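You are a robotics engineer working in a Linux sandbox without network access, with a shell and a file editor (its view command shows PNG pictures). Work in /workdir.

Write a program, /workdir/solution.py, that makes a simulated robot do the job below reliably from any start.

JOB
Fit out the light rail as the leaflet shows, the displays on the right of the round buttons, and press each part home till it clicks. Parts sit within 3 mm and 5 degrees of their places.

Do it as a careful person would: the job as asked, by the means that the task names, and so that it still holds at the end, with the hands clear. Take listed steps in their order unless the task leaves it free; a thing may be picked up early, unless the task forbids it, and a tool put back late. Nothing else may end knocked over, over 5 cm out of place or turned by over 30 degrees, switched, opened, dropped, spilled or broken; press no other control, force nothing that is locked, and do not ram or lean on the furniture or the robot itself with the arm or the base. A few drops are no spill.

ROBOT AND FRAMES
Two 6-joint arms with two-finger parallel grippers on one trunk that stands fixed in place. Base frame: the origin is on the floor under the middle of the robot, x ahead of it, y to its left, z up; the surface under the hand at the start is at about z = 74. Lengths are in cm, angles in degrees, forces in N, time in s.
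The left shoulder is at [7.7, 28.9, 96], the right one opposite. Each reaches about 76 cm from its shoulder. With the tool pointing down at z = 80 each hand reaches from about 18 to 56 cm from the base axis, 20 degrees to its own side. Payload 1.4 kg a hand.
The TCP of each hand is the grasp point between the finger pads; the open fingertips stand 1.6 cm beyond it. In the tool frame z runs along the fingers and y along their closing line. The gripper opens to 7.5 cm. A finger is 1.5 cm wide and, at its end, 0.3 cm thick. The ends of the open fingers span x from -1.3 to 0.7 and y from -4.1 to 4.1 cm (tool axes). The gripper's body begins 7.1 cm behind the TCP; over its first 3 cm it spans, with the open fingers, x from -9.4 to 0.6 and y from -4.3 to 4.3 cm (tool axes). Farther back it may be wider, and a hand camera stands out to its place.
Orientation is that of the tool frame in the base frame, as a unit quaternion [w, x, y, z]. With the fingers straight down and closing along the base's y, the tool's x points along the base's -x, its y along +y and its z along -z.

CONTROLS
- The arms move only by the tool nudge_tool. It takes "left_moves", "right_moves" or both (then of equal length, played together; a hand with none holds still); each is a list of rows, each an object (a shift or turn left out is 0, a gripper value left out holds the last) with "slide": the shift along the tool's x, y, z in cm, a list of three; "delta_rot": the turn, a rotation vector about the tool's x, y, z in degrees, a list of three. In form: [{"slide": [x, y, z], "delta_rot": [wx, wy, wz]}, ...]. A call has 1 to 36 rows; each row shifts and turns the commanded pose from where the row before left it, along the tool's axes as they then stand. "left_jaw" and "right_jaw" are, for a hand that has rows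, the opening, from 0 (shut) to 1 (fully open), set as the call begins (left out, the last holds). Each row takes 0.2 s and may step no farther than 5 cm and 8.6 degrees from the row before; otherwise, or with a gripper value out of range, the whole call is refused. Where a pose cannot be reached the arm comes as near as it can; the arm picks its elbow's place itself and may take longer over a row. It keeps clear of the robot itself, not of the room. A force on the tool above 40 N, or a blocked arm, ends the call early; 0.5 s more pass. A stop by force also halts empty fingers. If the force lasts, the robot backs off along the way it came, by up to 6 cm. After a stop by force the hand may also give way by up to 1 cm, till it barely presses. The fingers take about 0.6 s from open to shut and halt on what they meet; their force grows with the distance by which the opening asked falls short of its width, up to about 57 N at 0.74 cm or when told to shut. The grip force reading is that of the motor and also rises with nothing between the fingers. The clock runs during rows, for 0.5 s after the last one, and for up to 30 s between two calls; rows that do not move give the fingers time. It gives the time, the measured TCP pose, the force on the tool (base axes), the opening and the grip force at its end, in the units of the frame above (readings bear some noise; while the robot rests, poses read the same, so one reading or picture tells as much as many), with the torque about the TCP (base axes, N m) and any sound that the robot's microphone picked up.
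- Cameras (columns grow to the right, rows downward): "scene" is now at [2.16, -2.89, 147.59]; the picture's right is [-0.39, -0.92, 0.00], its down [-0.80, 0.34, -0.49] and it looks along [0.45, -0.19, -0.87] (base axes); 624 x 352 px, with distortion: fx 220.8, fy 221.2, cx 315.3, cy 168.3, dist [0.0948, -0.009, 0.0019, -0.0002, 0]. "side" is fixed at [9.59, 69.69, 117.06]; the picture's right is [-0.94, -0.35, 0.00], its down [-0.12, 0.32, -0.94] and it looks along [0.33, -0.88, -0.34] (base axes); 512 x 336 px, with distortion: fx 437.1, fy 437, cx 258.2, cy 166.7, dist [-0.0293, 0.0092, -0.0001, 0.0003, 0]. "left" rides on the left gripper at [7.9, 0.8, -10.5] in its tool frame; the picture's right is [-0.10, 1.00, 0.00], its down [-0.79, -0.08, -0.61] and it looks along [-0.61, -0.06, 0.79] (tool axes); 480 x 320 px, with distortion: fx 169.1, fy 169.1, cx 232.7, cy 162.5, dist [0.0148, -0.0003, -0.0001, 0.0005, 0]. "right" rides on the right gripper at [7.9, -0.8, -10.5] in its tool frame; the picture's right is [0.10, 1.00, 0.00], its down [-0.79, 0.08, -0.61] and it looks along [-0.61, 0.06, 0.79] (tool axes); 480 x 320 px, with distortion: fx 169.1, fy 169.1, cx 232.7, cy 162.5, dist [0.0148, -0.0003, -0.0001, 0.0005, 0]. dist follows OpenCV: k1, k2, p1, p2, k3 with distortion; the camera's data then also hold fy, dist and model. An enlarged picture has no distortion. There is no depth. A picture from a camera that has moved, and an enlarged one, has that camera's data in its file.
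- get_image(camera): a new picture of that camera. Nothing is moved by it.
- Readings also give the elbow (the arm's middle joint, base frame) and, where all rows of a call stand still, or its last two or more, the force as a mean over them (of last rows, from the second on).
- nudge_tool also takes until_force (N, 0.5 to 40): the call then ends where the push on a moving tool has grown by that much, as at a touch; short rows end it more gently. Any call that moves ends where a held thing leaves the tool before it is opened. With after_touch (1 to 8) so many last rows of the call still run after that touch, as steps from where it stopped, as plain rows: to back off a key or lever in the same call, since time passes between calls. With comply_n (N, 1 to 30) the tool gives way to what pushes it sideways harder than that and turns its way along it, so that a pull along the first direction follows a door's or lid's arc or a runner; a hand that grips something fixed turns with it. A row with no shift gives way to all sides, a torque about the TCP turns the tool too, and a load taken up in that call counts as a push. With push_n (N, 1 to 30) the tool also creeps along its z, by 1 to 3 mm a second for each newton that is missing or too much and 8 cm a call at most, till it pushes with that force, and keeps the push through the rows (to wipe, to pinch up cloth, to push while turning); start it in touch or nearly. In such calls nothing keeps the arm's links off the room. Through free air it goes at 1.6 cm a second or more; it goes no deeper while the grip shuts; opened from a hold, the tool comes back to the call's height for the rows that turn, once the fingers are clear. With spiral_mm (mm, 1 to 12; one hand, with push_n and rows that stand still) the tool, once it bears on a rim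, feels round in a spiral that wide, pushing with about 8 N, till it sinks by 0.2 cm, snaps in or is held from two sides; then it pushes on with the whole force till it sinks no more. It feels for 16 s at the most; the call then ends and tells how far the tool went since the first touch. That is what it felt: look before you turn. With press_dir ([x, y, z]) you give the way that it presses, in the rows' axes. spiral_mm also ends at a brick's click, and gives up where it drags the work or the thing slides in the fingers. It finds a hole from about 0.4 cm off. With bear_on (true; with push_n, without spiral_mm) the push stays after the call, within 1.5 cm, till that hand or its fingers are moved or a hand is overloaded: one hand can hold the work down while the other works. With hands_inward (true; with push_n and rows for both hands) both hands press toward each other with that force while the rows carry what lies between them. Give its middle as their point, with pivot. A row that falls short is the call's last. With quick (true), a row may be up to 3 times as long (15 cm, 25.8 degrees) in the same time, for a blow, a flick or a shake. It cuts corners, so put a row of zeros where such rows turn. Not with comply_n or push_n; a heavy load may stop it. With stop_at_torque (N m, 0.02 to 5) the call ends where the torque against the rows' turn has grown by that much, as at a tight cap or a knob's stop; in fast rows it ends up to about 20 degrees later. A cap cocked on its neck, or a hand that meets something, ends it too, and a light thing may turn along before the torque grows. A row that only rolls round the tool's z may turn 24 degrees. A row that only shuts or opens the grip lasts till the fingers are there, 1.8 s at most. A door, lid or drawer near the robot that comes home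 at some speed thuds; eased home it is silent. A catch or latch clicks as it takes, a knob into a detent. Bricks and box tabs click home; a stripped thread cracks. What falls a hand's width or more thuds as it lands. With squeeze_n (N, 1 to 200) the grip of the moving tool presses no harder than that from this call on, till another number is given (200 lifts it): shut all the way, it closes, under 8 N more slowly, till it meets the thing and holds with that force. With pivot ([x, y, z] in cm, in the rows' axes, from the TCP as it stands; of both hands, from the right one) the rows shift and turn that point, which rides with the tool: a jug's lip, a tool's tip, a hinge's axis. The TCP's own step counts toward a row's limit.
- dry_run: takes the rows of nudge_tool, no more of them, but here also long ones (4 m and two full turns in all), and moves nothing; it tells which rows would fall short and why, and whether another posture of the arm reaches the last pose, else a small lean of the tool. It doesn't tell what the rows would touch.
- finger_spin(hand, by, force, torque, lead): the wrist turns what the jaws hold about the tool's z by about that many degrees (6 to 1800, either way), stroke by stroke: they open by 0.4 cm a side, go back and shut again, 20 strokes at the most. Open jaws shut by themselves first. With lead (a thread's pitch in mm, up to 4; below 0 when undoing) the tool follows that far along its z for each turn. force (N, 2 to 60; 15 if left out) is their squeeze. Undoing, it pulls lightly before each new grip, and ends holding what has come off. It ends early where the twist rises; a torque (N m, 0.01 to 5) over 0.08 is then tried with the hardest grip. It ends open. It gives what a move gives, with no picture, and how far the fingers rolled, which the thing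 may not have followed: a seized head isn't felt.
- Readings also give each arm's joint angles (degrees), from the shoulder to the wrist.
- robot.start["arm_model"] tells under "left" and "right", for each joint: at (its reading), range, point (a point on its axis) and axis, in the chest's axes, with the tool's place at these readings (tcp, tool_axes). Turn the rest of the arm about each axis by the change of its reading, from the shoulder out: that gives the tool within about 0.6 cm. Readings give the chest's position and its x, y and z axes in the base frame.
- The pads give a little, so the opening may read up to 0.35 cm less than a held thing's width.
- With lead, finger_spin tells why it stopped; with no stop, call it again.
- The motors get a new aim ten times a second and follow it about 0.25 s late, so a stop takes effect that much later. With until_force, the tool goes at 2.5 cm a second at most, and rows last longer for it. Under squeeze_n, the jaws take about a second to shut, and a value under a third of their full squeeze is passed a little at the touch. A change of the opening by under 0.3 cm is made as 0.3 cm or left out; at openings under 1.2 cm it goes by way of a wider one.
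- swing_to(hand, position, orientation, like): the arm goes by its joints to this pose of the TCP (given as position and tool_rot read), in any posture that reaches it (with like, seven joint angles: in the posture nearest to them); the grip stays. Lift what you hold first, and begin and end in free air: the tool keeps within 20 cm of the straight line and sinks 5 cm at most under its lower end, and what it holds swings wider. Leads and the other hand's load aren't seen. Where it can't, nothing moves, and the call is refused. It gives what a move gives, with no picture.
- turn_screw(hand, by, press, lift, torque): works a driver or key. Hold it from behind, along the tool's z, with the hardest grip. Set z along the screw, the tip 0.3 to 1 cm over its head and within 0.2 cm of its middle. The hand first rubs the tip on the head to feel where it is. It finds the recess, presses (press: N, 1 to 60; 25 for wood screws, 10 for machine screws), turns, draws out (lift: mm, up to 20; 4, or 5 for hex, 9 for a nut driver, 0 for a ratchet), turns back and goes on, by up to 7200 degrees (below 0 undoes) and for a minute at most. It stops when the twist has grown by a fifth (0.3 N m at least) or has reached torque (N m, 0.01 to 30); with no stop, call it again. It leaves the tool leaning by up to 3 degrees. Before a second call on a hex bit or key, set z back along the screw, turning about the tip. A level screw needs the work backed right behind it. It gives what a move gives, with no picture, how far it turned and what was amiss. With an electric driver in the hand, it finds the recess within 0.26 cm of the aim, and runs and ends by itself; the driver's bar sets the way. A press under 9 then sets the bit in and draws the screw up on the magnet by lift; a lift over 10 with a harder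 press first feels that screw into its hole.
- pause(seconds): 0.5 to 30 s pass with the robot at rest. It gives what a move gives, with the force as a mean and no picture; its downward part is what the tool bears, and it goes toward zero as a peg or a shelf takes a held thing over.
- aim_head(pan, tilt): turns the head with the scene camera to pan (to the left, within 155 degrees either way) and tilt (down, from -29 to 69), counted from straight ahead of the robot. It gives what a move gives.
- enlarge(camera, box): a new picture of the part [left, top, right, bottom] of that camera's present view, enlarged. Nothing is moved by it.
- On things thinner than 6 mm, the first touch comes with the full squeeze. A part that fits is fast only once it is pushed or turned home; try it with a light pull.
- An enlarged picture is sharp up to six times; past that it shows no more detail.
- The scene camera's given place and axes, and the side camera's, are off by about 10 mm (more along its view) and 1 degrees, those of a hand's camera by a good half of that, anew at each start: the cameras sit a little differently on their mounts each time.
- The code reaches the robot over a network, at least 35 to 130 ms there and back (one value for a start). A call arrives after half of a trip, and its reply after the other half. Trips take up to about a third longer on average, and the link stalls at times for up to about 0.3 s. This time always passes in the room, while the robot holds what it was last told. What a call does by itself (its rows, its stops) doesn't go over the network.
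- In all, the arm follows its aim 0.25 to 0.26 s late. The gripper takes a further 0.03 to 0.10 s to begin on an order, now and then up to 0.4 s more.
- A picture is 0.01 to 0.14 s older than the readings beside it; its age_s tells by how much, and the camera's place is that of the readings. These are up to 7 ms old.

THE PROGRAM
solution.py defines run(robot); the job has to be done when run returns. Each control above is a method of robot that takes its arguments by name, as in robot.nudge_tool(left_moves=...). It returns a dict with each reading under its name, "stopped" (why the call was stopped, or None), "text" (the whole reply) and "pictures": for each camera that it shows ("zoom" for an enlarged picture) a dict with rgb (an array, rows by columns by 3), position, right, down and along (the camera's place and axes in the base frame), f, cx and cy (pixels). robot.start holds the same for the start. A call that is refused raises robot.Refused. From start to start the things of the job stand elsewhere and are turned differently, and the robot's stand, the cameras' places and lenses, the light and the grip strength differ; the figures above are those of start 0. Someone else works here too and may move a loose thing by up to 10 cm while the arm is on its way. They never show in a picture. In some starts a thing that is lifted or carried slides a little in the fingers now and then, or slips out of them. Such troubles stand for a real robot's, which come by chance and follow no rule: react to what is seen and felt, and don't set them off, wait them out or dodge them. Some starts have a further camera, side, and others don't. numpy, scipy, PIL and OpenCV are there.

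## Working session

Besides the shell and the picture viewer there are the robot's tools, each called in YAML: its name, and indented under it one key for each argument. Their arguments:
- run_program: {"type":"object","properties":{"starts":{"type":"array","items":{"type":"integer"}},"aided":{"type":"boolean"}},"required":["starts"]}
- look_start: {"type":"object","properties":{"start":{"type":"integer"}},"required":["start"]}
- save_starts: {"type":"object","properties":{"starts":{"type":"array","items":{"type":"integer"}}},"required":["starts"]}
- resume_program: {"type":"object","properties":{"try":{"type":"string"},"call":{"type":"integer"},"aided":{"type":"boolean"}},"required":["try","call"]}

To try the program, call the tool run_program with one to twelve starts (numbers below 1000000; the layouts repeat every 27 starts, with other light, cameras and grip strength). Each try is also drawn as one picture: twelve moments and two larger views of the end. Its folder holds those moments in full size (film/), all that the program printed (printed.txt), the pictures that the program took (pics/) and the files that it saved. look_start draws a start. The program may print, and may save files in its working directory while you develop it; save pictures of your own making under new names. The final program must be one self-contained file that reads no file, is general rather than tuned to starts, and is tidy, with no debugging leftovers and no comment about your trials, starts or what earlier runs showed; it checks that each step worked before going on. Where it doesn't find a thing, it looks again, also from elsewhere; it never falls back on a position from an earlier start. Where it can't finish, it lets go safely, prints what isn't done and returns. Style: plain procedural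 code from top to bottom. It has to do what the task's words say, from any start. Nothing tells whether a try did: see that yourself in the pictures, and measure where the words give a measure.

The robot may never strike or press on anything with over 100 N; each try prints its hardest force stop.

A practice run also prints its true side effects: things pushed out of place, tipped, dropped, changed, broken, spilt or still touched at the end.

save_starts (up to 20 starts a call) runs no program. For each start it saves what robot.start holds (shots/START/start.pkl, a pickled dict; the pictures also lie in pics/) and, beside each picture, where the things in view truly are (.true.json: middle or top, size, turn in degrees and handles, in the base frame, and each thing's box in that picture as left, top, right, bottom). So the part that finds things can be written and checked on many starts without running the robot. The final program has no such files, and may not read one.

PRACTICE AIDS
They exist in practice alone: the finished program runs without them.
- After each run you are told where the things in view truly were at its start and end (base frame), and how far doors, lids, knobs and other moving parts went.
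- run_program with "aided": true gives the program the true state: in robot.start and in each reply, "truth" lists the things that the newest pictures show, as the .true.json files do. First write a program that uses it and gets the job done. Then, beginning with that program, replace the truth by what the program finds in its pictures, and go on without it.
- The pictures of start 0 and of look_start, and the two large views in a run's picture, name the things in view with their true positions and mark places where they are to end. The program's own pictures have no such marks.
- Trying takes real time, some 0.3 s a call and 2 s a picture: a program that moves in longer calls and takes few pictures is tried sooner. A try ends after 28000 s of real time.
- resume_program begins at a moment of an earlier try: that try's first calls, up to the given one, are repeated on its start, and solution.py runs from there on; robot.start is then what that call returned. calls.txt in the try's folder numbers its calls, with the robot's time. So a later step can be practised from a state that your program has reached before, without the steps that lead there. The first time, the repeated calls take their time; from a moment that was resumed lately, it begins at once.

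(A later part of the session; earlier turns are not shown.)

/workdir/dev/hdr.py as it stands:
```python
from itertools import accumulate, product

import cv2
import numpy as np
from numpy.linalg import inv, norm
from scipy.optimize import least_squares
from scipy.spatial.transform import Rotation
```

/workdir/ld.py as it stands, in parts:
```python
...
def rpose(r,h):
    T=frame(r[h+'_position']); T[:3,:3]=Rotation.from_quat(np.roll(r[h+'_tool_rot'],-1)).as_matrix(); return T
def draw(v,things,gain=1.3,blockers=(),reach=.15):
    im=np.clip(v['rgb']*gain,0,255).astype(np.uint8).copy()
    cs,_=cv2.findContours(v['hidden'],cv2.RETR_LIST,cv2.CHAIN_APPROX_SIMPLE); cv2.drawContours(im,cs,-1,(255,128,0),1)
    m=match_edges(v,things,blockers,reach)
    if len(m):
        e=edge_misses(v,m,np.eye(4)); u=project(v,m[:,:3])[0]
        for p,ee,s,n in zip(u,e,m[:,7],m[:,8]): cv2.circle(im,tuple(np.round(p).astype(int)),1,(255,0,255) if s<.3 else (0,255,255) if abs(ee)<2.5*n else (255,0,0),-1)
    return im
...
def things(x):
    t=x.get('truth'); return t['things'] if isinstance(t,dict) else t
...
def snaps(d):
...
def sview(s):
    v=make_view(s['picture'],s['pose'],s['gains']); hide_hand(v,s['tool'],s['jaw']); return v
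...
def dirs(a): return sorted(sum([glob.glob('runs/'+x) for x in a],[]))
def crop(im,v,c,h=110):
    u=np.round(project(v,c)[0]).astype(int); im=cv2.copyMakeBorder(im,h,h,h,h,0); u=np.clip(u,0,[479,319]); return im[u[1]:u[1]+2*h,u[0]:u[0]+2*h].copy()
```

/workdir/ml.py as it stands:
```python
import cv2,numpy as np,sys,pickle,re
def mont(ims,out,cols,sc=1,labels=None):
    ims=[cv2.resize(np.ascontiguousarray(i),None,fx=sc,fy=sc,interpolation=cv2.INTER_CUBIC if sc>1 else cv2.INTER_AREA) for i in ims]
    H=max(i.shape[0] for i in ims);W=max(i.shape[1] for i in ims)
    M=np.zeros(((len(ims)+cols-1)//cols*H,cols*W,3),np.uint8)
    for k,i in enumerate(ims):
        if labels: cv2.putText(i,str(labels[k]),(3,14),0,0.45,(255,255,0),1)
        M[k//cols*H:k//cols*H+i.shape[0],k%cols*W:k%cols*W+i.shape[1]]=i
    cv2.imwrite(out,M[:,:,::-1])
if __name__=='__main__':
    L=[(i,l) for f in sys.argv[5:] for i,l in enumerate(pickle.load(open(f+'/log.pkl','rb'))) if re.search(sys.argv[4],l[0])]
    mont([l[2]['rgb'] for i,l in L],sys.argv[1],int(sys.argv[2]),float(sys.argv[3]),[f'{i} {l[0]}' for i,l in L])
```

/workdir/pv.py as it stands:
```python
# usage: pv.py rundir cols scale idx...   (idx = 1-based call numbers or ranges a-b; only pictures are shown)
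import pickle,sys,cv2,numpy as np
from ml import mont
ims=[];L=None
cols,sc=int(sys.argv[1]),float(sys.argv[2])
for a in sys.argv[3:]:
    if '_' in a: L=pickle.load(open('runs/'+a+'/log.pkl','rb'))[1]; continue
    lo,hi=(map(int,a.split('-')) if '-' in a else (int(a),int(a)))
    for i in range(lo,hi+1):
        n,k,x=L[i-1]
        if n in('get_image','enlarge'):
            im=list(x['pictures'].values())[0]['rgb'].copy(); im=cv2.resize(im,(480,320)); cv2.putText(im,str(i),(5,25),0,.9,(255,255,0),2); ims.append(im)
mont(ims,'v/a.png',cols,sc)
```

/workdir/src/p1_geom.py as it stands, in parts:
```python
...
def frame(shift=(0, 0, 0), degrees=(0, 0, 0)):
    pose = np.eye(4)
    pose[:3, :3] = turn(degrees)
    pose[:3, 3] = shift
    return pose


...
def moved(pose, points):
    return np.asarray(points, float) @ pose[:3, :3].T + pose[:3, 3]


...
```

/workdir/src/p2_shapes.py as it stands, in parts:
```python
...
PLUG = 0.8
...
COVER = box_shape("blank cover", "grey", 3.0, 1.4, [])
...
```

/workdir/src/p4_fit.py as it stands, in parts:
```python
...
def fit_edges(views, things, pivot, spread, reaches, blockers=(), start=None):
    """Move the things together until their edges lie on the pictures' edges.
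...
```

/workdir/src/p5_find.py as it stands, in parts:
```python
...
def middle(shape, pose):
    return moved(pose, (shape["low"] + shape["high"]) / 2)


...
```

View /workdir/v/a.png

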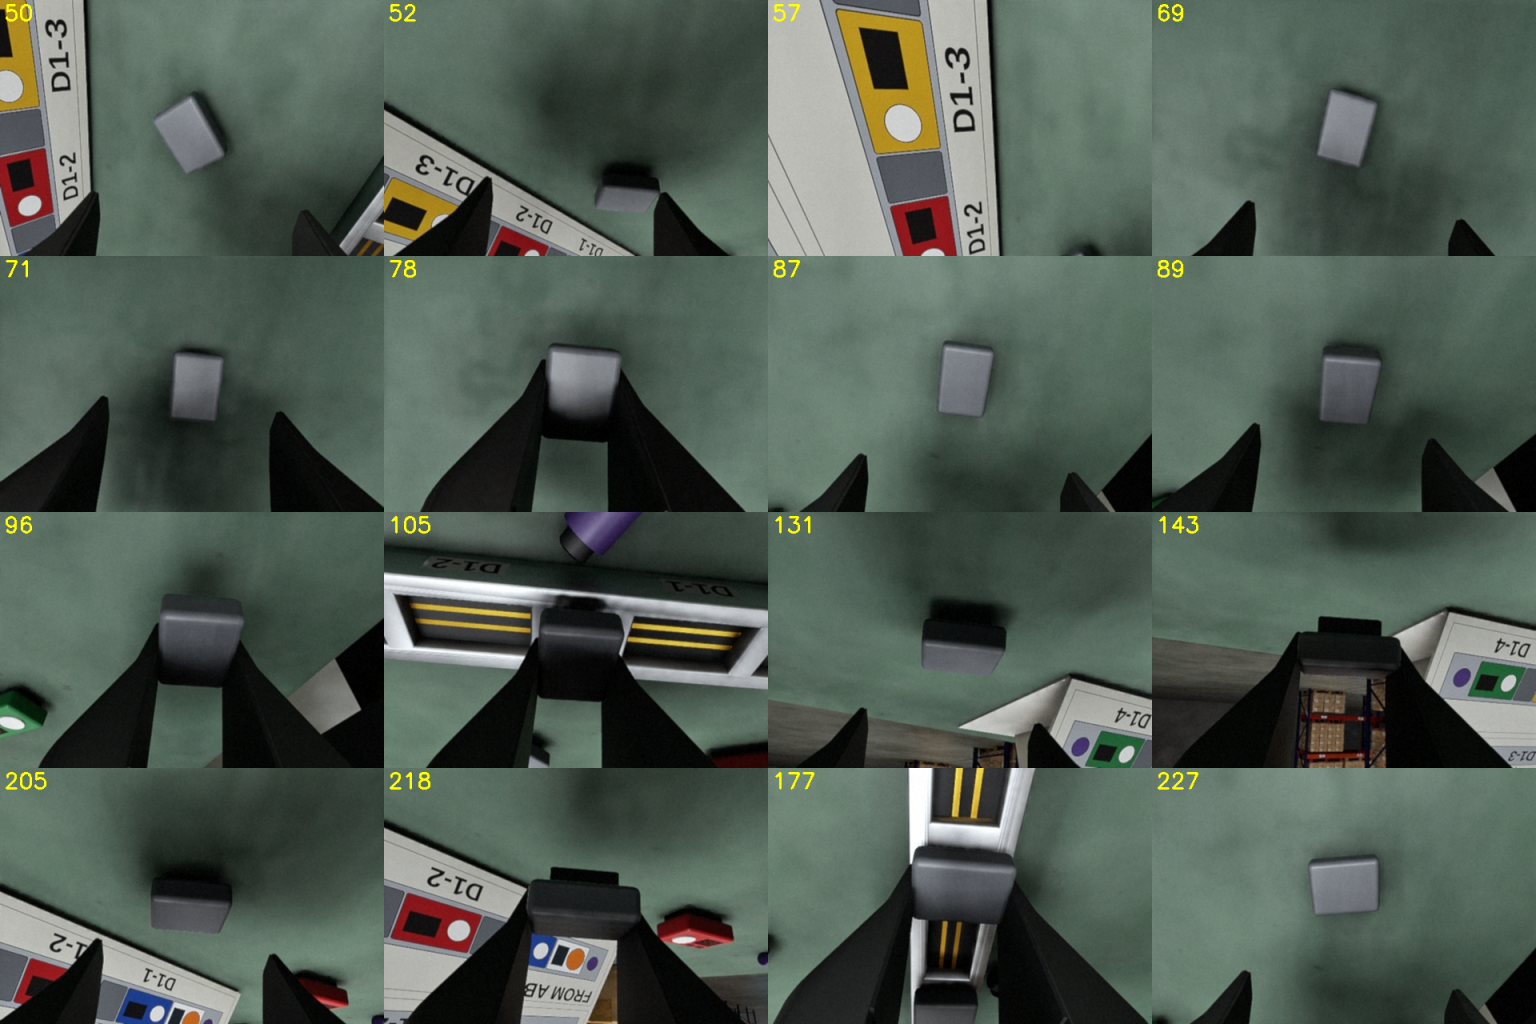

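```bash
cd /workdir && cat > a_.py <<'E'
from ld import *
S,L=snaps('runs/009_start5')
x=L[104][2]; print(x['truth'].keys() if isinstance(x['truth'],dict) else ''); print(things(x)[:3]); print({k:v for k,v in x['truth'].items() if k!='things'} if isinstance(x['truth'],dict) else '')
print([k for k in L[123][2]])
E
python a_.py | cut -c1-1200; for s in 9 6 3; do echo == $s; grep -E "DONE|LOST|SURVEY|OPEN|STOP|drag|REACH|Error|cpu" runs/009_start$s/out.txt | cut -c1-130 | tr '\n' ';'; done;  grep -E "DONE|LOST|SURVEY|OPEN|STOP|drag|REACH|Error|cpu" runs/009_start5/out.txt | cut -c1-100 | tr '\n' ';'
```

```text
[{'name': 'end terminator', 'centre': [56.1, 36.9, 75.0], 'size': [2.1, 2.1, 3.0], 'yaw': -52.0, 'tilt': 90, 'foot_top_z': [74.0, 76.1]}, {'name': 'zone controller', 'centre': [58.9, -24.1, 75.6], 'size': [6.0, 4.0, 3.2], 'yaw': 105.0, 'tilt': 0, 'foot_top_z': [74.0, 77.2]}, {'name': 'light module', 'centre': [52.4, -37.6, 75.3], 'size': [6.6, 4.0, 2.6], 'yaw': 155.0, 'tilt': 0, 'foot_top_z': [74.0, 76.6]}]

['stopped', 'text', 't', 'left_position', 'left_tool_rot', 'left_wrist_force', 'left_mean force', 'left_wrist_torque', 'left_gripper_width', 'left_grip_force', 'left_joint angles', 'left_elbow', 'right_position', 'right_tool_rot', 'right_wrist_force', 'right_mean force', 'right_wrist_torque', 'right_gripper_width', 'right_grip_force', 'right_joint angles', 'right_elbow', "right joints allow a turn about the tool's z of", 'chest position', 'chest axes', 'head pan, tilt', 'heard', 'truth', 'pictures']
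== 9
[90] DONE blank cover False;[935] DONE blank cover False;[959] DONE end terminator True;[1006] DONE end terminator True;[1051] STOP in row 8 (left hand): it sank and bears again, or is held from two sides;[1053] DONE blue module True;[1095] STOP in row 8 (right hand): it sank and bears again, or is held from two sides;[1097] DONE red module True;[1122] STOP in row 8 (right hand): it sank and bears again, or is held from two sides;[1124] DONE yellow module True;[1167] STOP in row 8 (right hand): it sank and bears again, or is held from two sides;[1169] DONE green module True;[1213] DONE zone controller True;[1269] DONE beacon True;[1270] OPEN ['blank cover'];[1270] cpu 90.37;== 6
[81] DONE blank cover True;[142] DONE blank cover True;[183] DONE blank cover True;[230] DONE end terminator True;[280] STOP in row 8 (right hand): it sank and bears again, or is held from two sides;[282] DONE end terminator True;[325] STOP in row 8 (right hand): it sank and bears again, or is held from two sides;[327] DONE blue module True;[357] STOP in row 8 (right hand): it sank and bears again, or is held from two sides;[359] DONE red module True;[386] STOP in row 8 (right hand): it sank and bears again, or is held from two sides;[388] DONE yellow module True;[439] STOP in row 8 (right hand): it sank and bears again, or is held from two sides;[441] DONE green module True;[492] DONE zone controller True;[542] STOP in row 1 (left hand): the force on the tool passed its limit at 40 N (the readings are from after the stop); the comman;[543] STOP in row 4 (left hand): the held thing left the tool;[551] DONE beacon True;[553] OPEN [];[553] cpu 59.56;== 3
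[97] DONE blank cover True;[108] STOP in row 4 (right hand): the held thing left the tool;[108] LOST;[118] SURVEY [('blank cover', [76.0, -46.0, 75.0, 0.0, -0.0, -4.0]), ('blank cover', [33.0, -25.0, 76.0, 80.0, 48.0, 48.0])];[188] REACH  row 2 (row 2: joint 6 at its end (1 is at the shoulder); short by 0.8 cm and 3.0 degrees);[189] REACH  row 2 (row 2: joint 6 at its end (1 is at the shoulder); short by 0.7 cm and 3.0 degrees);[190] REACH  row 1 (row 1: joint 6 at its end (1 is at the shoulder); short by 0.5 cm and 2.0 degrees);[193] STOP in row 5 (right hand): the force on the tool passed its limit at 49 N (the readings are from after the stop); the comma;[194] STOP in row 4 (right hand): the force on the tool passed its limit at 48 N (the readings are from after the stop); the comma;[225] STOP in row 8 (right hand): it sank and bears again, or is held from two sides;[229] STOP in row 1 (right hand): the force on the tool passed its limit at 44 N (the readings are from after the stop); the comma;[236] DONE blank cover True;[248] SURVEY [('blank cover', [76.0, -46.0, 75.0, 0.0, -0.0, -4.0])];[260] SURVEY [('blank cover', [76.0, -46.0, 75.0, 0.0, -0.0, -4.0])];[272] SURVEY [('blank cover', [76.0, -46.0, 75.0, 0.0, -0.0, -5.0])];[275]   drag [-0.64 -0.77  0.  ] 3.51 (array([ -15.93,   81.11,   35.78,   18.15,    2.23, -102.77]), np.float64(11.00970309180174;[284]   drag [-0.77  0.64  0.  ] 3.44 (array([ -18.4 ,   77.76,   43.14,    9.15,    2.43, -102.96]), np.float64(14.68835037862846;[294]   drag [-0.94  0.34  0.  ] 3.51 (array([ -16.34,   78.41,   41.66,   14.97,    2.25, -102.74]), np.float64(13.9518801160982);[313]   drag [-0.94  0.34  0.  ] 3.57 (array([ -16.37,   78.06,   39.83,   22.15,    2.06, -102.54]), np.float64(13.03403575574036;[325]   drag [-0.94  0.34  0.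  ] 3.51 (array([-16.93,  83.94,  30.54,  20.59,   2.85, -87.14]), np.float64(8.391460465602924));[337]   drag [-0.87  0.5   0.  ] 3.62 (array([ -17.23,   74.54,   40.77,   29.73,    1.86, -102.34]), np.float64(13.50641481375460;[358] SURVEY [('blank cover', [66.0, -43.0, 75.0, -125.0, 5.0, 125.0])];[370] SURVEY [('blank cover', [66.0, -43.0, 75.0, -125.0, 5.0, 125.0])];[419] STOP in row 8 (right hand): it sank and bears again, or is held from two sides;[421] DONE end terminator True;[476] DONE end terminator True;[522] DONE blue module True;[554] STOP in row 4 (right hand): the held thing left the tool;[554] LOST;[565] SURVEY [('red module', [30.0, 0.0, 75.0, 0.0, -0.0, -53.0]), ('blank cover', [68.0, -12.0, 75.0, 0.0, -0.0, -2.0])];[589] STOP in row 8 (right hand): it sank and bears again, or is held from two sides;[591] DONE red module True;[604] STOP in row 5 (right hand): the held thing left the tool;[604] LOST;[614] SURVEY [('yellow module', [35.0, -16.0, 76.0, 53.0, -90.0, -90.0]), ('blank cover', [68.0, -12.0, 75.0, 0.0, -0.0, -2.0])];[647] STOP in row 17 (right hand): the held thing left the tool;[647] LOST;[657] SURVEY [('yellow module', [28.0, -14.0, 75.0, -0.0, -0.0, 31.0]), ('blank cover', [68.0, -12.0, 75.0, 0.0, -0.0, -2.0])];[681] DONE yellow module True;[726] DONE green module True;[756] STOP in row 8 (left hand): it sank and bears again, or is held from two sides;[758] DONE zone controller True;[795] DONE beacon True;[797] OPEN ['blank cover'];[797] cpu 289.32;[57]   drag [-0.98 -0.17  0.  ] 1.62 (array([  12.29,   83.51,   25.34,   36.19,    1.82, -102.4 ]),;[126] DONE blank cover True;[187] DONE blank cover True;[200] SURVEY [];[354] DONE blank cover False;[384] DONE end terminator True;[431] DONE end terminator True;[463] REACH  row 8 (row 8: the arm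 can't take that pose from this posture; short by 0.0 cm and 0.0 d;[476] DONE blue module True;[527] DONE red module True;[550] STOP in row 8 (right hand): it sank and bears again, or is held from two sides;[552] DONE yellow module True;[579] DONE green module True;[627] DONE zone controller True;[654] STOP in row 8 (left hand): it sank and bears again, or is held from two sides;[656] DONE beacon True;[657] OPEN [];[657] cpu 83.59;
```

```bash
cd /workdir && cut -c1-130 runs/009_start9/out.txt | sed -n 15,75p; python pv.py 4 .8 009_start9 45-130
```

```text
[50]   seen [-0.2  -0.18 -0.56 -0.03  0.01  1.68] 0.82 0.62
[50] blank cover right 0.65 True [-15, -15] [ 48.74 -48.8 ] [47.6  -0.78]
[52]   check [ 0.15  0.29 -0.   -0.   -0.   -0.01] 0.53
[55]   seen [-0.26 -0.1  -0.13  0.01 -0.   -0.73] 0.81 0.70
[55] blank cover right 0.65 True [-15, -15] [ 48.62 -49.05] [47.6  -0.78]
[57]   check [ 0.33  0.38 -0.06 -0.01  0.    0.51] 0.38
[60]   at [ 0.03 -0.04  0.09  0.04  0.29  0.04] [0.5, 0.5, 5.9]
[61]   shut 2.92
[64]   held [-0.36  0.   -0.2  -0.01  0.11  0.01] 0.25 10
[64]   slid [ 0.09  0.02 -1.05 -0.03 -4.29  0.1 ] 0.78 25
[67]   held [0.   0.   0.   0.   0.01 0.  ] 0.78 25
[67]   rail [-0.1   0.33  0.13 -0.34  0.21 -0.07] 0.98 642 off [ 0.21 -0.76  6.16  0.58 -0.36  0.04]
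[70]   held [-0.01  0.    0.   -0.    0.02  0.  ] 0.56 18
[70]   slid [ 0.27  0.01 -0.42  0.03  6.12  0.03] 0.79 33
[70]   rail [-0.05  0.36  0.11 -0.32  0.27 -0.13] 1.00 586 off [ 0.04 -0.47  2.83 -6.2  -0.53 -0.23]
[73]   held [-0.01  0.   -0.    0.    0.02  0.01] 0.56 23
[73]   slid [  1.31  -0.01  -1.3   -0.02 -20.68  -0.12] 0.70 33
[73]   rail [-0.12  0.16  0.18 -0.28  0.22  0.08] 0.98 525 off [ 0.03  0.07  1.13 -0.63  0.51 -0.04]
[74]   pushed 16 [ 0.08 -0.01  0.8  -0.4   0.29  0.04] [-2.9, -1.3, 15.6]  108.5
[75]   pushed 26 [-0.14 -0.11  0.84  1.32 -0.84  1.5 ] [-0.8, -4.3, 10.0]  125.2 /  [0.0, 0.05, 0.02]
[76]   pushed 30 [ 0.01 -0.35  0.26  0.85 -1.23  1.78] [-2.9, -6.5, 29.7]  127.4
[78]   held [-0.    0.    0.01  0.    0.04  0.01] 0.57 24
[78]   slid [-0.25 -0.    0.3   0.02 -2.38 -0.04] 0.62 25
[78]   rail [-0.2   0.14  0.16 -0.28 -0.05  0.35] 0.11 57 off [ 0.1  -0.31  0.3   0.89 -0.87  1.42]
[86]   pressed 22 [-0.34  0.13  0.25] [0.1, -3.9, 21.7]
[87]   pressed 30 [-0.57  0.   -0.26] [-0.8, -5.7, 28.7]
[88]   pressed 30 [-0.65 -0.04 -0.52] [-2.3, -6.8, 29.3]
[90] DONE blank cover False
[93]   seen [ 0.1   0.15 -1.13 -0.05 -0.05 -0.63] 0.86 0.82
[93] blank cover right 0.01 True [0, 0] [ 30.77 -17.73] [ 47.57 -10.68]
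[95]   check [-0.01  0.01  0.09  0.    0.    0.28] 0.55
[98]   at [-0.13  0.08  0.02  0.03  0.12 -0.06] [-1.0, -0.2, 5.0]
[99]   shut 3.91
[102]   held [-0.  0. -0. -0.  0.  0.] 0.00 0
[102]   slid [-1.18  0.    0.02 -0.03 14.75  0.02] 0.73 32
[105]   held [-0.01  0.    0.    0.    0.02 -0.  ] 0.57 25
[105]   slid [  1.28   0.    -0.7    0.03 -13.96  -0.05] 0.91 30
[105]   rail [-0.09 -0.16  0.02 -0.12  0.02 -0.05] 0.95 387 off [ -2.04   0.22   7.35  -0.3  -13.95  -0.44]
[108]   held [ 0.02 -0.   -0.    0.   -0.05 -0.  ] 0.82 27
[108]   rail [ 0.   -0.13  0.07 -0.13  0.05  0.02] 0.85 269 off [-0.02 -0.04  2.21 -0.12 -0.57  0.63]
[111]   held [ 0.01  0.   -0.01  0.   -0.04 -0.  ] 0.79 26
[111]   rail [ 0.03 -0.13  0.08 -0.14  0.02  0.07] 0.89 253 off [-0.05  0.    1.25  0.5  -0.02 -0.23]
[112]   pushed 16 [-0.3   0.1   0.61  0.09  0.96 -0.26] [-1.0, 1.9, 16.3]  173.3
[113]   pushed 26 [-0.42  0.04  0.75 -0.79  0.07 -0.88] [3.4, 2.8, 10.2]  190.1 /  [0.04, -0.14, 0.01]
[114]   pushed 30 [-0.61  0.34  0.24 -0.55  0.79 -0.9 ] [0.6, 3.3, 29.5]  192.3
[116]   held [ 0.    0.   -0.01  0.   -0.03 -0.  ] 0.67 22
[116]   slid [ 0.41 -0.01 -0.42  0.   -6.68 -0.03] 0.79 30
[116]   rail [ 0.01  0.11 -0.37 -0.15 -0.01 -0.33] 0.67 177 off [-0.58 -0.03  0.71 -0.56  0.69 -0.58]
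[121]   held [ 0.    0.   -0.    0.   -0.01 -0.  ] 0.69 24
[121]   slid [-0.02  0.    0.02  0.01 -0.78 -0.04] 0.73 24
[121]   rail [ 0.1  -0.12 -0.05 -0.01  0.1   0.04] 0.93 323 off [-0.19 -0.07  7.02 -0.05 -0.38 -0.53]
[124]   held [ 0.01  0.   -0.01  0.   -0.04 -0.  ] 0.77 27
[124]   rail [ 0.08 -0.11  0.03 -0.01  0.06  0.1 ] 0.86 269 off [ 0.09 -0.03  2.15  0.22 -0.21  0.07]
[127]   held [ 0.01  0.   -0.    0.   -0.02 -0.  ] 0.86 30
[127]   rail [ 0.   -0.16  0.05 -0.02  0.03  0.05] 0.89 247 off [0.17 0.08 1.18 0.37 0.11 0.15]
[130]   held [ 0.01  0.   -0.01  0.   -0.04 -0.  ] 0.83 29
[130]   rail [-0.08 -0.25  0.09 -0.03 -0.01 -0.04] 0.91 253 off [ 0.1   0.16  0.93  0.02 -0.03  0.15]
[133]   held [-0.   -0.   -0.01 -0.   -0.02  0.  ] 0.77 27
[133]   rail [-0.16 -0.25  0.12 -0.03 -0.02 -0.13] 0.88 248 off [ 0.14 -0.01  1.18 -0.14 -0.14  0.11]
[134]   pushed 16 [ 0.08  0.08  0.62 -0.51  0.04  0.15] [1.7, 3.2, 18.5]  205.1
[135]   pushed 26 [ 0.63  0.21  0.78 -1.05  3.97  2.17] [-1.4, -5.0, 8.1]  221.8 /  [0.04, 0.09, 0.07]
```

View /workdir/v/a.png

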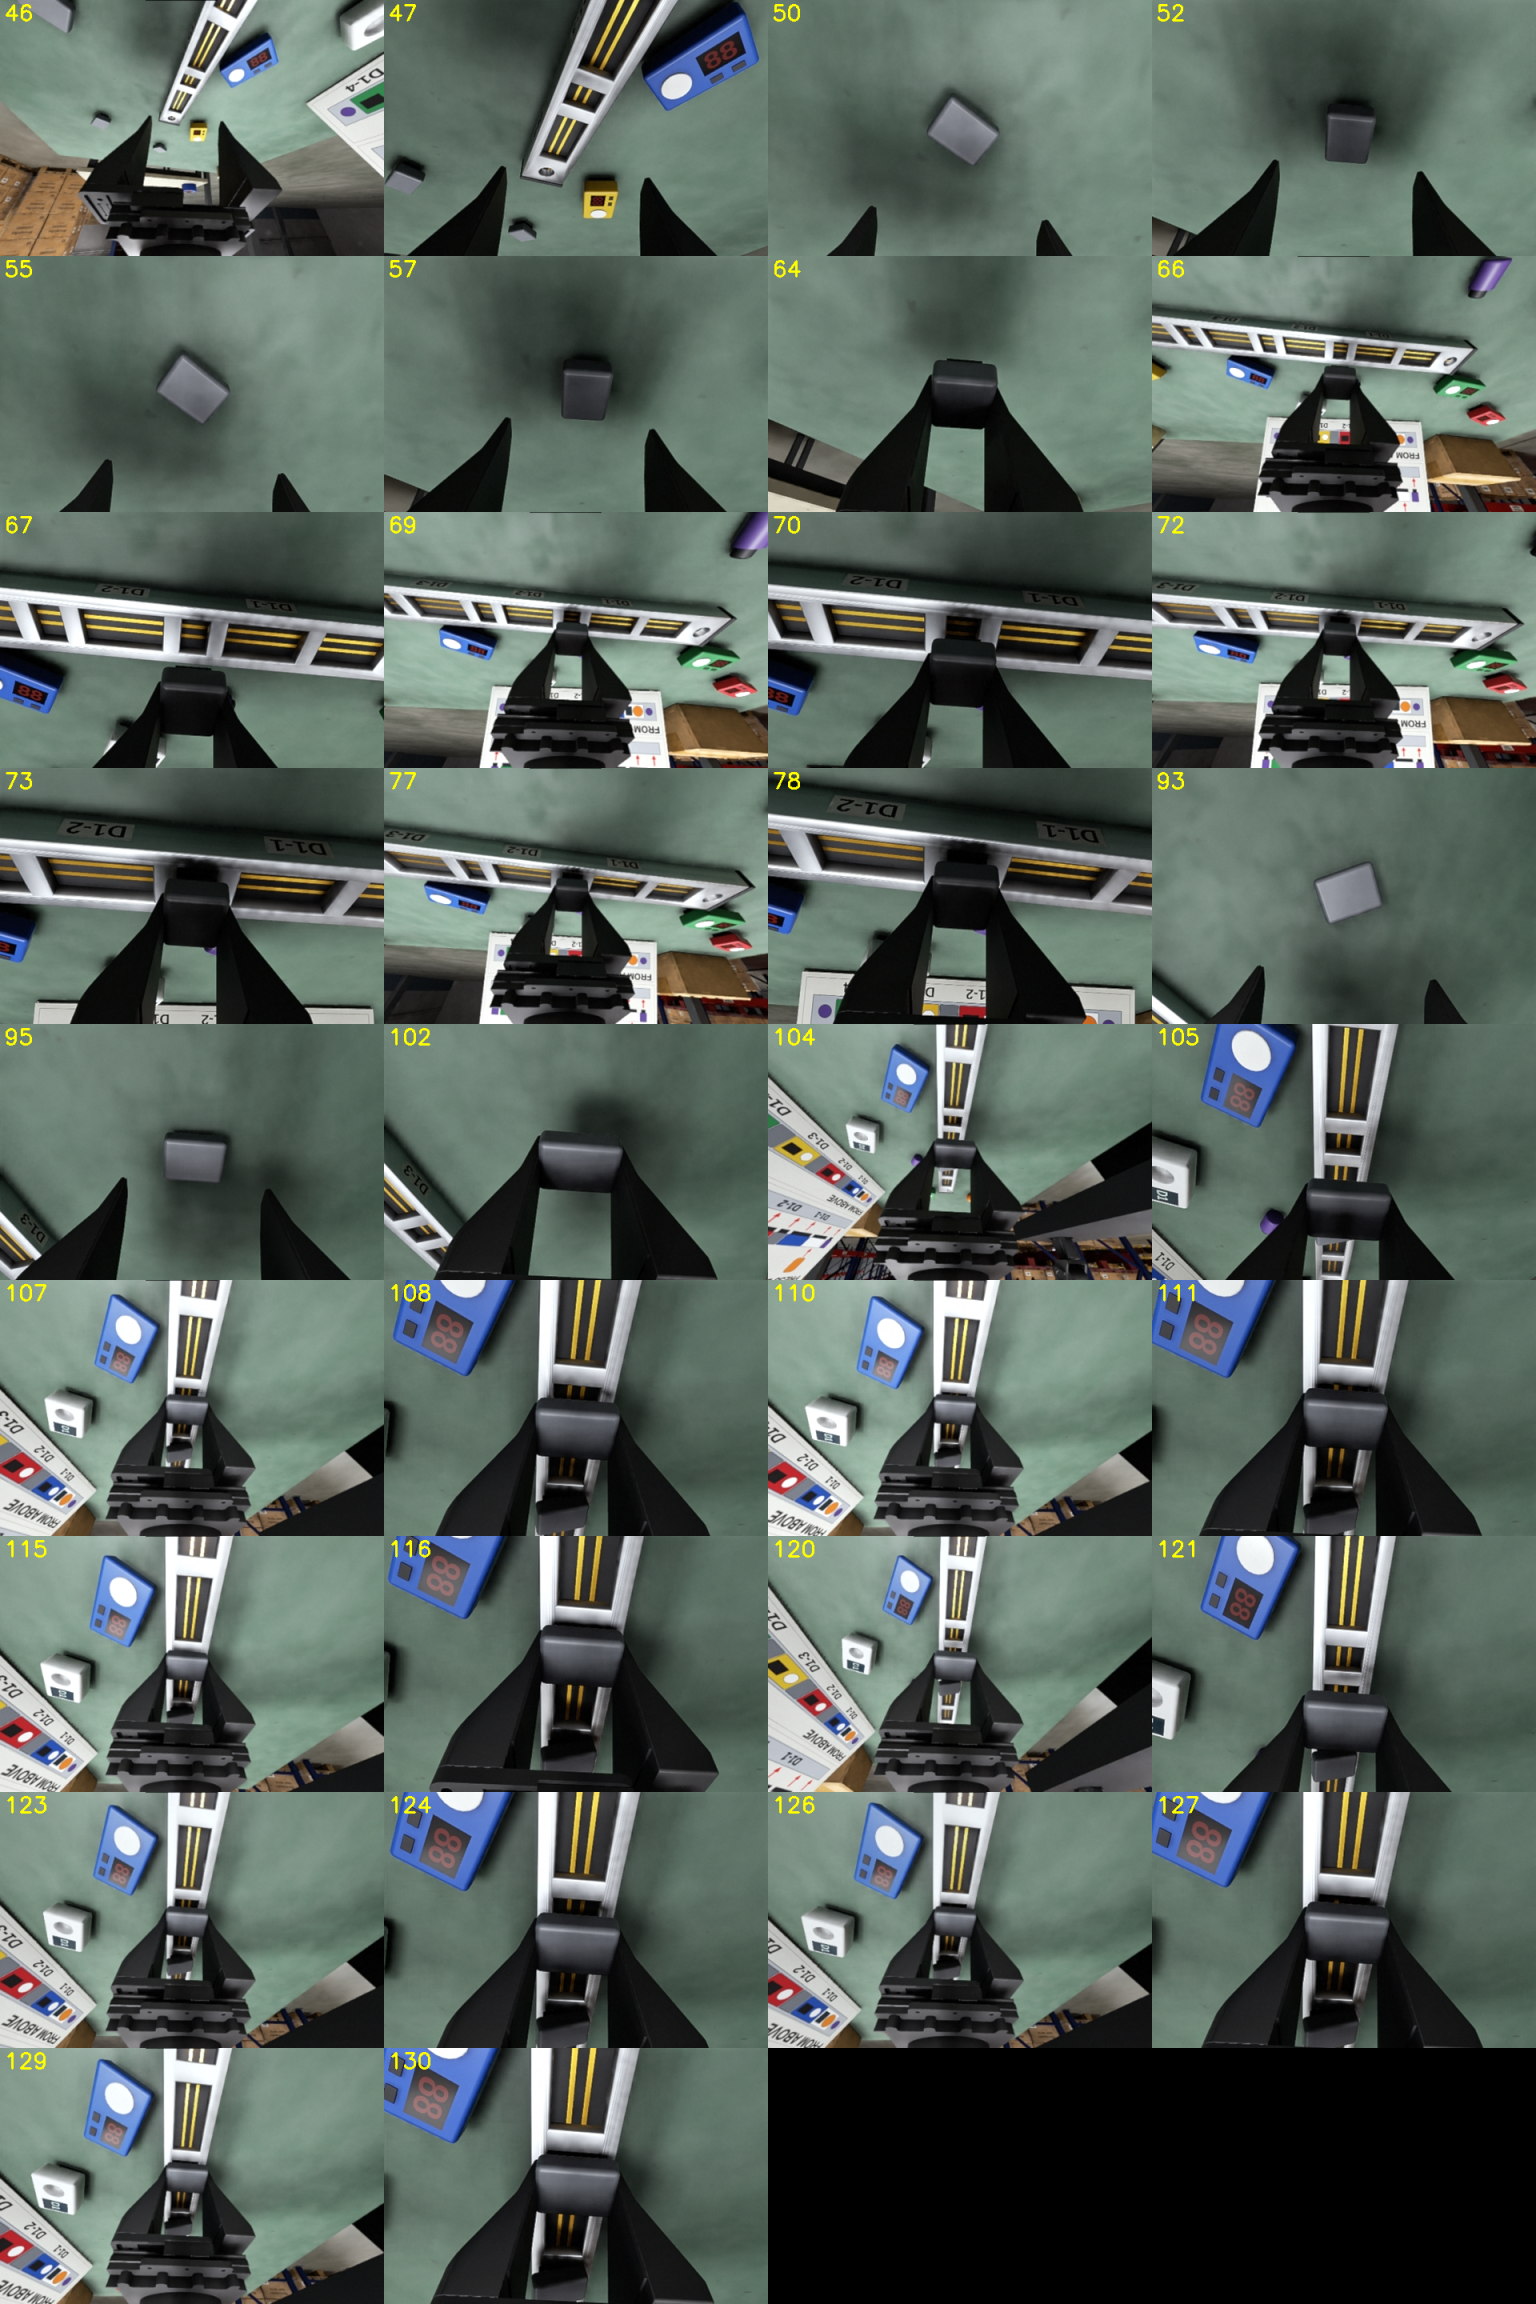

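```bash
cd /workdir && cat >> ld.py <<'E'
def true_rail(L):
    T=next(things(e[2]) for e in L[::-1] if isinstance(e[2],dict) and things(e[2]) and any(t['name']=='zone controller' for t in things(e[2])))
    c=[t for t in T if t['name']=='zone controller'][0]['centre']; return frame((round(c[0]),round(c[1]+4.65-.42)+.42,76.4),(0,0,-90))
def true_view(s,R):
    """view in the TRUE base frame, from the rail"""
    v=sview(s); hp=s['tool']@frame((0,0,1))
    f=fit_edges([v],s['fixed'],hp,np.array([1,1,1,2,2,2.]),(.6,.3,.15,.1,.1),[({'low':np.array([-3,-3,-2.]),'high':np.array([3,3,2.])},hp)])
    M=R@inv(s['rail'])@inv(f['motion']); return dict(v,pose=M@v['pose']),M,f
def true_pose(t,sh):
    return frame(t['centre'],(0,0,t['yaw']))@frame(-(sh['low']+sh['high']-[0,0,PLUG])/2)
E
cat > a_.py <<'E'
from ld import *
ims=[]
for d,I in (('009_start9',[67,70,105]),('009_start5',[99,102,166,169,240]),('009_start6',None)):
    S,L=snaps('runs/'+d); R=true_rail(L)
    if I is None: I=[s['i'] for s in S if s['by']=='sight_seat' and s['shape'] is COVER and not s['wide']][:8:2]
    for i in I:
        s=[s for s in S if s['i']==i][0]; v,M,f=true_view(s,R); tool=M@s['tool']
        t=min([t for t in s['truth'] if t['name']=='blank cover'],key=lambda t:norm(t['centre']-tool[:3,3])); p=true_pose(t,COVER)
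        print(d,i,round(f['share'],2),t['size'],t['tilt'],moved(inv(tool),middle(COVER,p)))
        im=draw(v,[(COVER,p)],2.2); ims.append(crop(im,v,middle(COVER,p),95))
mont(ims,'v/a.png',4,1.9)
E
python a_.py
```

```text
009_start9 67 1.0 [3.0, 4.0, 2.2] 4 [0.128 0.013 0.251]
009_start9 70 1.0 [3.0, 4.0, 2.2] 4 [0.232 0.026 0.302]
009_start9 105 0.96 [3.0, 4.0, 2.2] 15 [-0.046 -0.005  0.299]
009_start5 99 1.0 [3.0, 4.0, 2.2] 1 [0.488 0.054 0.282]
009_start5 102 1.0 [3.0, 4.0, 2.2] 2 [0.49  0.056 0.194]
009_start5 166 1.0 [3.0, 4.0, 2.2] 1 [ 0.314 -0.084  0.553]
009_start5 169 0.84 [3.0, 4.0, 2.2] 1 [0.114 0.015 0.434]
009_start5 240 1.0 [3.0, 4.0, 2.2] 3 [-0.005  0.172  0.345]
009_start6 53 1.0 [3.0, 4.0, 2.2] 2 [0.11  0.069 0.386]
009_start6 59 1.0 [3.0, 4.0, 2.2] 2 [0.302 0.056 0.437]
009_start6 65 1.0 [3.0, 4.0, 2.2] 2 [ 0.27  -0.002  0.491]
009_start6 96 1.0 [3.0, 4.0, 2.2] 8 [ 0.116 -0.123  1.25 ]
```

View /workdir/v/a.png

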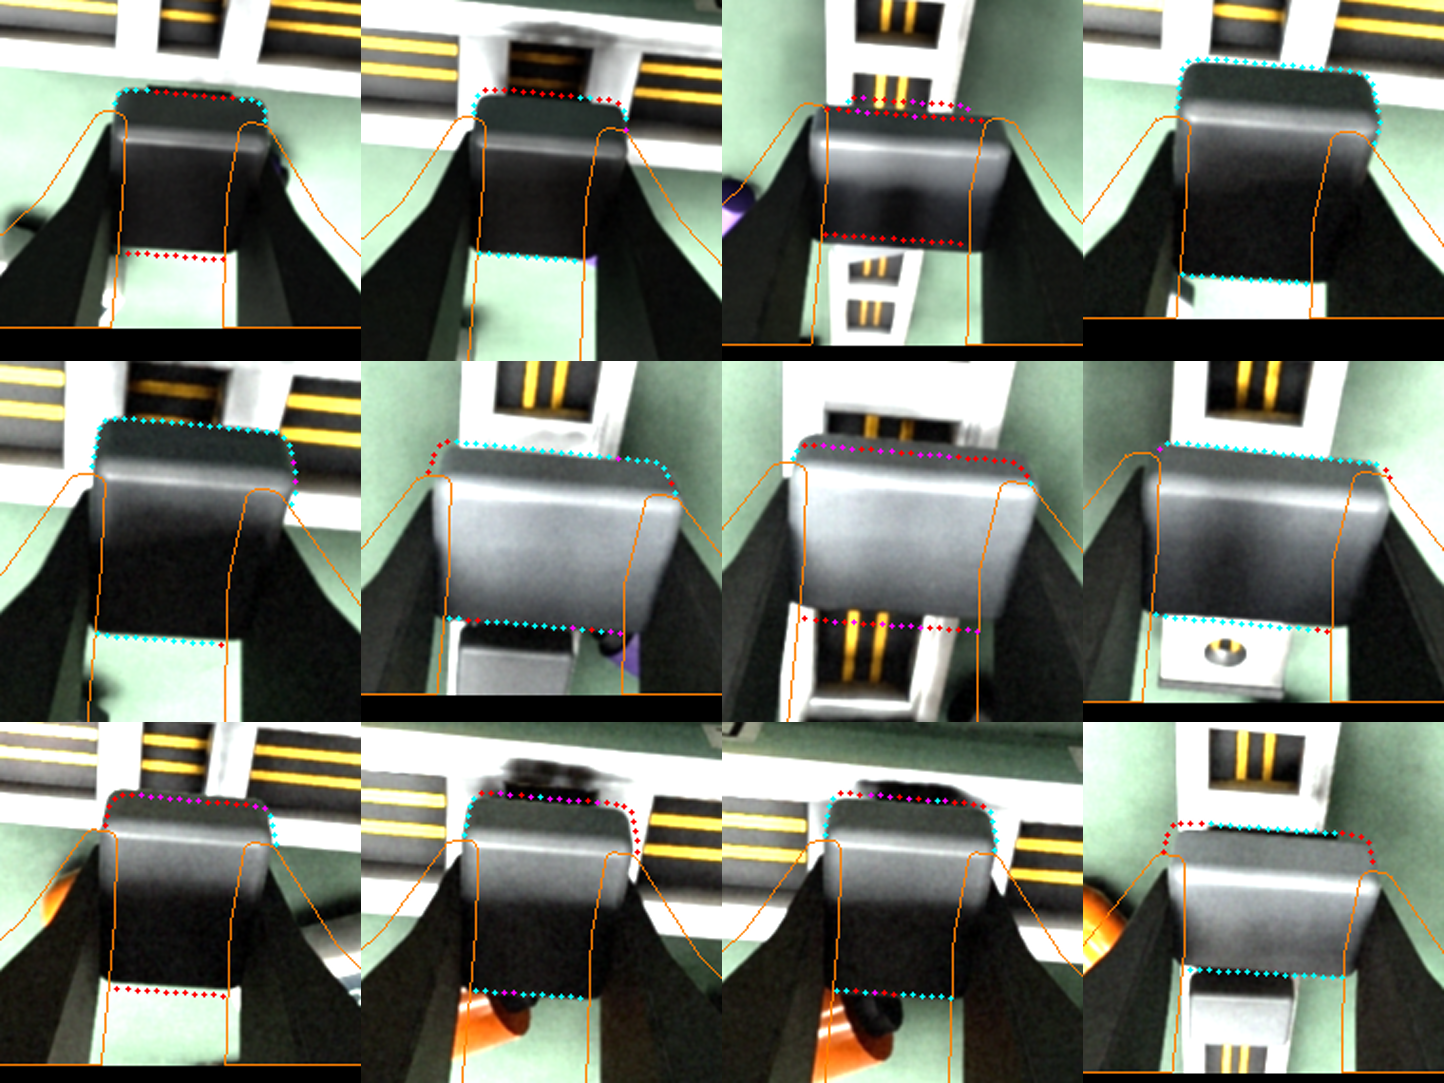

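```bash
cd /workdir && cat > a_.py <<'E'
from ld import *
import collections
# true part pose in the as-read tool frame while the jaws are shut: prints jumps
for d in dirs(sys.argv[1:]):
    L=pickle.load(open(d+'/log.pkl','rb'))[1]; last={}
    for i,(n,k,x) in enumerate(L,1):
        if n!='nudge_tool' or isinstance(x,str): continue
        h='left' if 'left_moves' in k else 'right'; T=rpose(x,h)
        if x[h+'_grip_force']<10 or x[h+'_gripper_width']<1 or not things(x): last.pop(h,0); continue
        t=min(things(x),key=lambda t:norm(t['centre']-T[:3,3])); c=moved(inv(T),t['centre'])
        if norm(c)>5: continue
        print(d[-7:],i,t['name'][:6],c.round(1),t['tilt'],round(np.degrees(np.arcsin(T[2,0]))),t['centre'][2])
E
python a_.py 009_start3 | head -30; grep -A1 -B1 slid runs/009_start[36]/out.txt | cut -c15-130 | head -70
```

```text
_start3 66 blank  [0.5 0.  0.7] 0 0 75.1
_start3 67 blank  [ 0.6 -0.1  0.8] 1 1 76.1
_start3 68 blank  [ 0.5 -0.   0.9] 1 0 80.4
_start3 70 blank  [ 0.3 -0.1  0.9] 2 3 83.0
_start3 73 blank  [0.3 0.  0.8] 13 -12 79.0
_start3 76 blank  [ 0.3 -0.1  0.7] 13 -13 78.3
_start3 79 blank  [0.4 0.1 0.8] 2 -1 77.7
_start3 82 blank  [0.3 0.1 0.6] 2 0 77.3
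_start3 83 blank  [ 0.1 -0.1  0.7] 5 -3 77.3
_start3 84 blank  [-0.2  0.1  0.2] 5 -2 77.3
_start3 106 blank  [-0.1  0.2  0.6] 0 7 75.1
_start3 107 blank  [-0.1  0.2  0.6] 1 7 76.2
_start3 127 blank  [0.4 0.  0.3] 90 2 76.0
_start3 128 blank  [0.4 0.1 0.4] 90 2 77.3
_start3 129 blank  [0.4 0.1 0.4] 90 2 81.5
_start3 131 blank  [ 0.4 -0.3  0.2] 88 -1 81.9
_start3 133 blank  [ 0.4 -0.4  0.2] 89 -1 77.1
_start3 134 blank  [ 0.4 -0.5  0.1] 89 -1 76.1
_start3 147 blank  [-1.   0.3  1.5] 90 -50 76.0
_start3 148 blank  [-1.   0.2  1.5] 90 -50 77.4
_start3 149 blank  [-1.   0.2  1.5] 91 -50 80.6
_start3 151 blank  [-1.2  0.1  1.7] 1 41 80.2
_start3 153 blank  [-1.2  0.2  1.7] 1 41 76.2
_start3 154 blank  [-1.2  0.2  1.7] 1 41 75.1
_start3 165 blank  [ 0.1 -0.   1.2] 0 2 75.1
_start3 166 blank  [0.  0.  1.2] 0 3 76.3
_start3 167 blank  [ 0.1 -0.   1.2] 0 2 80.5
_start3 169 blank  [ 0.5 -0.1  1.1] 1 0 83.4
_start3 172 blank  [ 0.5 -0.1  1. ] 1 0 79.3
_start3 175 blank  [0.4 0.  1.1] 1 0 78.0
3/out.txt-[72]   held [ 0.01  0.   -0.02 -0.   -0.05  0.  ] 0.67 24
3/out.txt:[72]   slid [-0.25  0.01 -0.07 -0.05 15.32  0.11] 0.91 30
3/out.txt-[72]   rail [-0.24  0.25  0.47  0.18  0.56  0.28] 0.98 632 off [  0.21  -0.2    6.26 -15.43  -0.5   -0.9 ]

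3/out.txt-[78]   held [-0.    0.    0.   -0.    0.03  0.  ] 0.50 17
3/out.txt:[78]   slid [  0.43  -0.03  -0.18  -0.06 -12.14  -0.11] 0.95 35
3/out.txt-[78]   rail [-0.11  0.16  0.32  0.25  0.48  0.32] 0.99 538 off [-0.12 -0.28  1.68 12.25  0.32  0.28]

3/out.txt-[130]   held [ 0.06  0.    0.05 -0.1  -0.09  0.01] 0.64 32
3/out.txt:[130]   slid [  0.08  -0.     0.61  -0.07 -19.     0.01] 0.81 34
3/out.txt-[132]   held [ 0.01 -0.   -0.02 -0.02  0.08 -0.01] 0.74 37

3/out.txt-[182]   held [ 0.    0.   -0.01 -0.   -0.02  0.  ] 0.49 20
3/out.txt:[182]   slid [ 0.72  0.01 -1.68 -0.09 35.62  0.08] 0.72 46
3/out.txt-[182]   rail [ 0.06 -0.25 -0.35 -0.06 -0.09  0.02] 1.00 269 off [-1.06  0.03  2.16 -0.78 39.09  1.04]
3/out.txt-[187]   held [-0.    0.   -0.01 -0.   -0.01  0.  ] 0.29 19
3/out.txt:[187]   slid [ 0.44  0.   -0.31  0.01 11.27 -0.01] 0.80 48
3/out.txt-[187]   rail [-0.03  0.08  0.11 -0.06  0.17 -0.08] 0.98 291 off [-2.23 -0.04  6.33 -0.26 11.38  0.5 ]

3/out.txt-[192]   held [ 0.01  0.   -0.02  0.03 -0.08  0.01] 0.58 35
3/out.txt:[192]   slid [-0.58 -0.    0.45 -0.02 -7.2  -0.01] 0.88 49
3/out.txt-[193] STOP in row 5 (right hand): the force on the tool passed its limit at 49 N (the readings are from af

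3/out.txt-[211]   held [-0.  0. -0. -0.  0. -0.] 0.59 23
3/out.txt:[211]   slid [  0.35   0.    -0.3   -0.03 -17.69   0.03] 1.00 41
3/out.txt-[211]   rail [-0.04  0.16  0.17  0.01 -0.    0.  ] 0.95 346 off [ -0.08  -0.1    7.02   0.89 -17.55   0.43

3/out.txt-[217]   held [ 0.01 -0.   -0.01 -0.    0.01  0.  ] 0.68 27
3/out.txt:[217]   slid [ 0.    0.01  0.52 -0.05 -1.31  0.06] 0.85 34
3/out.txt-[217]   rail [-0.13  0.15  0.27  0.02 -0.   -0.01] 0.95 229 off [ 0.06 -0.08  1.15 -0.51  0.12 -0.02]

3/out.txt-[402]   held [-0.18  0.01 -0.16  0.02 -0.24  0.05] 0.65 11
3/out.txt:[402]   slid [-0.25  0.02 -0.04 -0.02  8.41  0.04] 0.76 13
3/out.txt-[405]   held [ 0.01  0.   -0.   -0.   -0.01  0.  ] 0.75 12

3/out.txt-[411]   held [ 0.    0.   -0.    0.   -0.02  0.  ] 0.67 12
3/out.txt:[411]   slid [ 0.1   0.   -0.17  0.02 -1.93  0.02] 1.00 17
3/out.txt-[411]   rail [-0.24 -0.17 -0.02  0.34  0.04  0.08] 0.95 279 off [ 0.16  0.02  1.45 -0.22 -1.98 -0.02]

3/out.txt-[739]   held [-0.09  0.   -0.    0.34 -0.42 -0.24] 0.52 66
3/out.txt:[739]   slid [-0.1   0.    0.01  0.32 -0.53 -0.25] 0.53 69
3/out.txt-[742]   held [-0.01 -0.    0.02  0.    0.04 -0.01] 0.73 94

3/out.txt-[754]   held [-0.01 -0.    0.02 -0.01 -0.09  0.03] 0.56 72
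3/out.txt:[754]   slid [-0.06 -0.01  0.07 -0.14 -6.15  0.27] 0.87 112
3/out.txt-[754]   rail [ 0.1  -0.1  -0.29  1.01 -1.51  0.08] 0.91 168 off [ 0.15 -0.03  1.4   0.03 -6.17 -0.5 ]

3/out.txt-[784]   held [-0. -0. -0. -0. -0. -0.] 0.07 2
3/out.txt:[784]   slid [ 0.09 -0.01  0.38 -0.02  1.25 -0.02] 0.87 26
3/out.txt-[784]   rail [-0.03  0.15 -0.86 -0.84 -0.23 -0.17] 0.79 307 off [-0.78  0.   -0.13  4.01 16.32 -0.59]

6/out.txt-[59]   held [ 0.01 -0.   -0.01  0.   -0.03 -0.01] 0.61 22
6/out.txt:[59]   slid [-0.43  0.01 -0.17  0.01  6.16 -0.  ] 0.73 22
6/out.txt-[59]   rail [ 0.01  0.44  0.35  0.17  0.37 -0.  ] 1.00 534 off [ 0.08  0.1   1.42  0.05 -0.21 -0.08]
6/out.txt-[62]   held [ 0.01 -0.   -0.01  0.   -0.01 -0.01] 0.67 24
6/out.txt:[62]   slid [ 0.05 -0.01 -0.08  0.01  1.   -0.09] 0.73 27
6/out.txt-[62]   rail [-0.05  0.42  0.32  0.19  0.38  0.07] 1.00 533 off [ 0.07  0.12  1.3   0.05 -0.23 -0.09]

6/out.txt-[70]   held [ 0.    0.   -0.   -0.   -0.    0.01] 0.69 25
6/out.txt:[70]   slid [ 1.06 -0.01 -1.09  0.02 -3.59 -0.11] 0.78 35
6/out.txt-[70]   rail [-0.02  0.54  0.6   0.2   0.18  0.46] 0.12 56 off [-0.03 -0.76 -0.41  3.5   1.33  0.34]

6/out.txt-[93]   held [-0.07  0.   -0.04  0.14 -0.52 -0.19] 0.56 32
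6/out.txt:[93]   slid [ 0.03  0.    0.08  0.09 -8.65 -0.16] 0.81 35
6/out.txt-[96]   held [-0. -0.  0. -0.  0.  0.] 0.84 36

6/out.txt-[99]   held [-0.    0.   -0.01 -0.   -0.02  0.  ] 0.52 22
6/out.txt:[99]   slid [-0.9   0.   -0.7   0.06 -2.07 -0.07] 0.77 27
6/out.txt-[99]   rail [ 0.16 -0.19  0.22 -0.19 -0.25  0.31] 0.90 291 off [ 0.72  0.11  3.31 -0.01 -1.97  0.3 ]
6/out.txt-[102]   held [ 0.01 -0.    0.    0.    0.   -0.  ] 0.51 18
```

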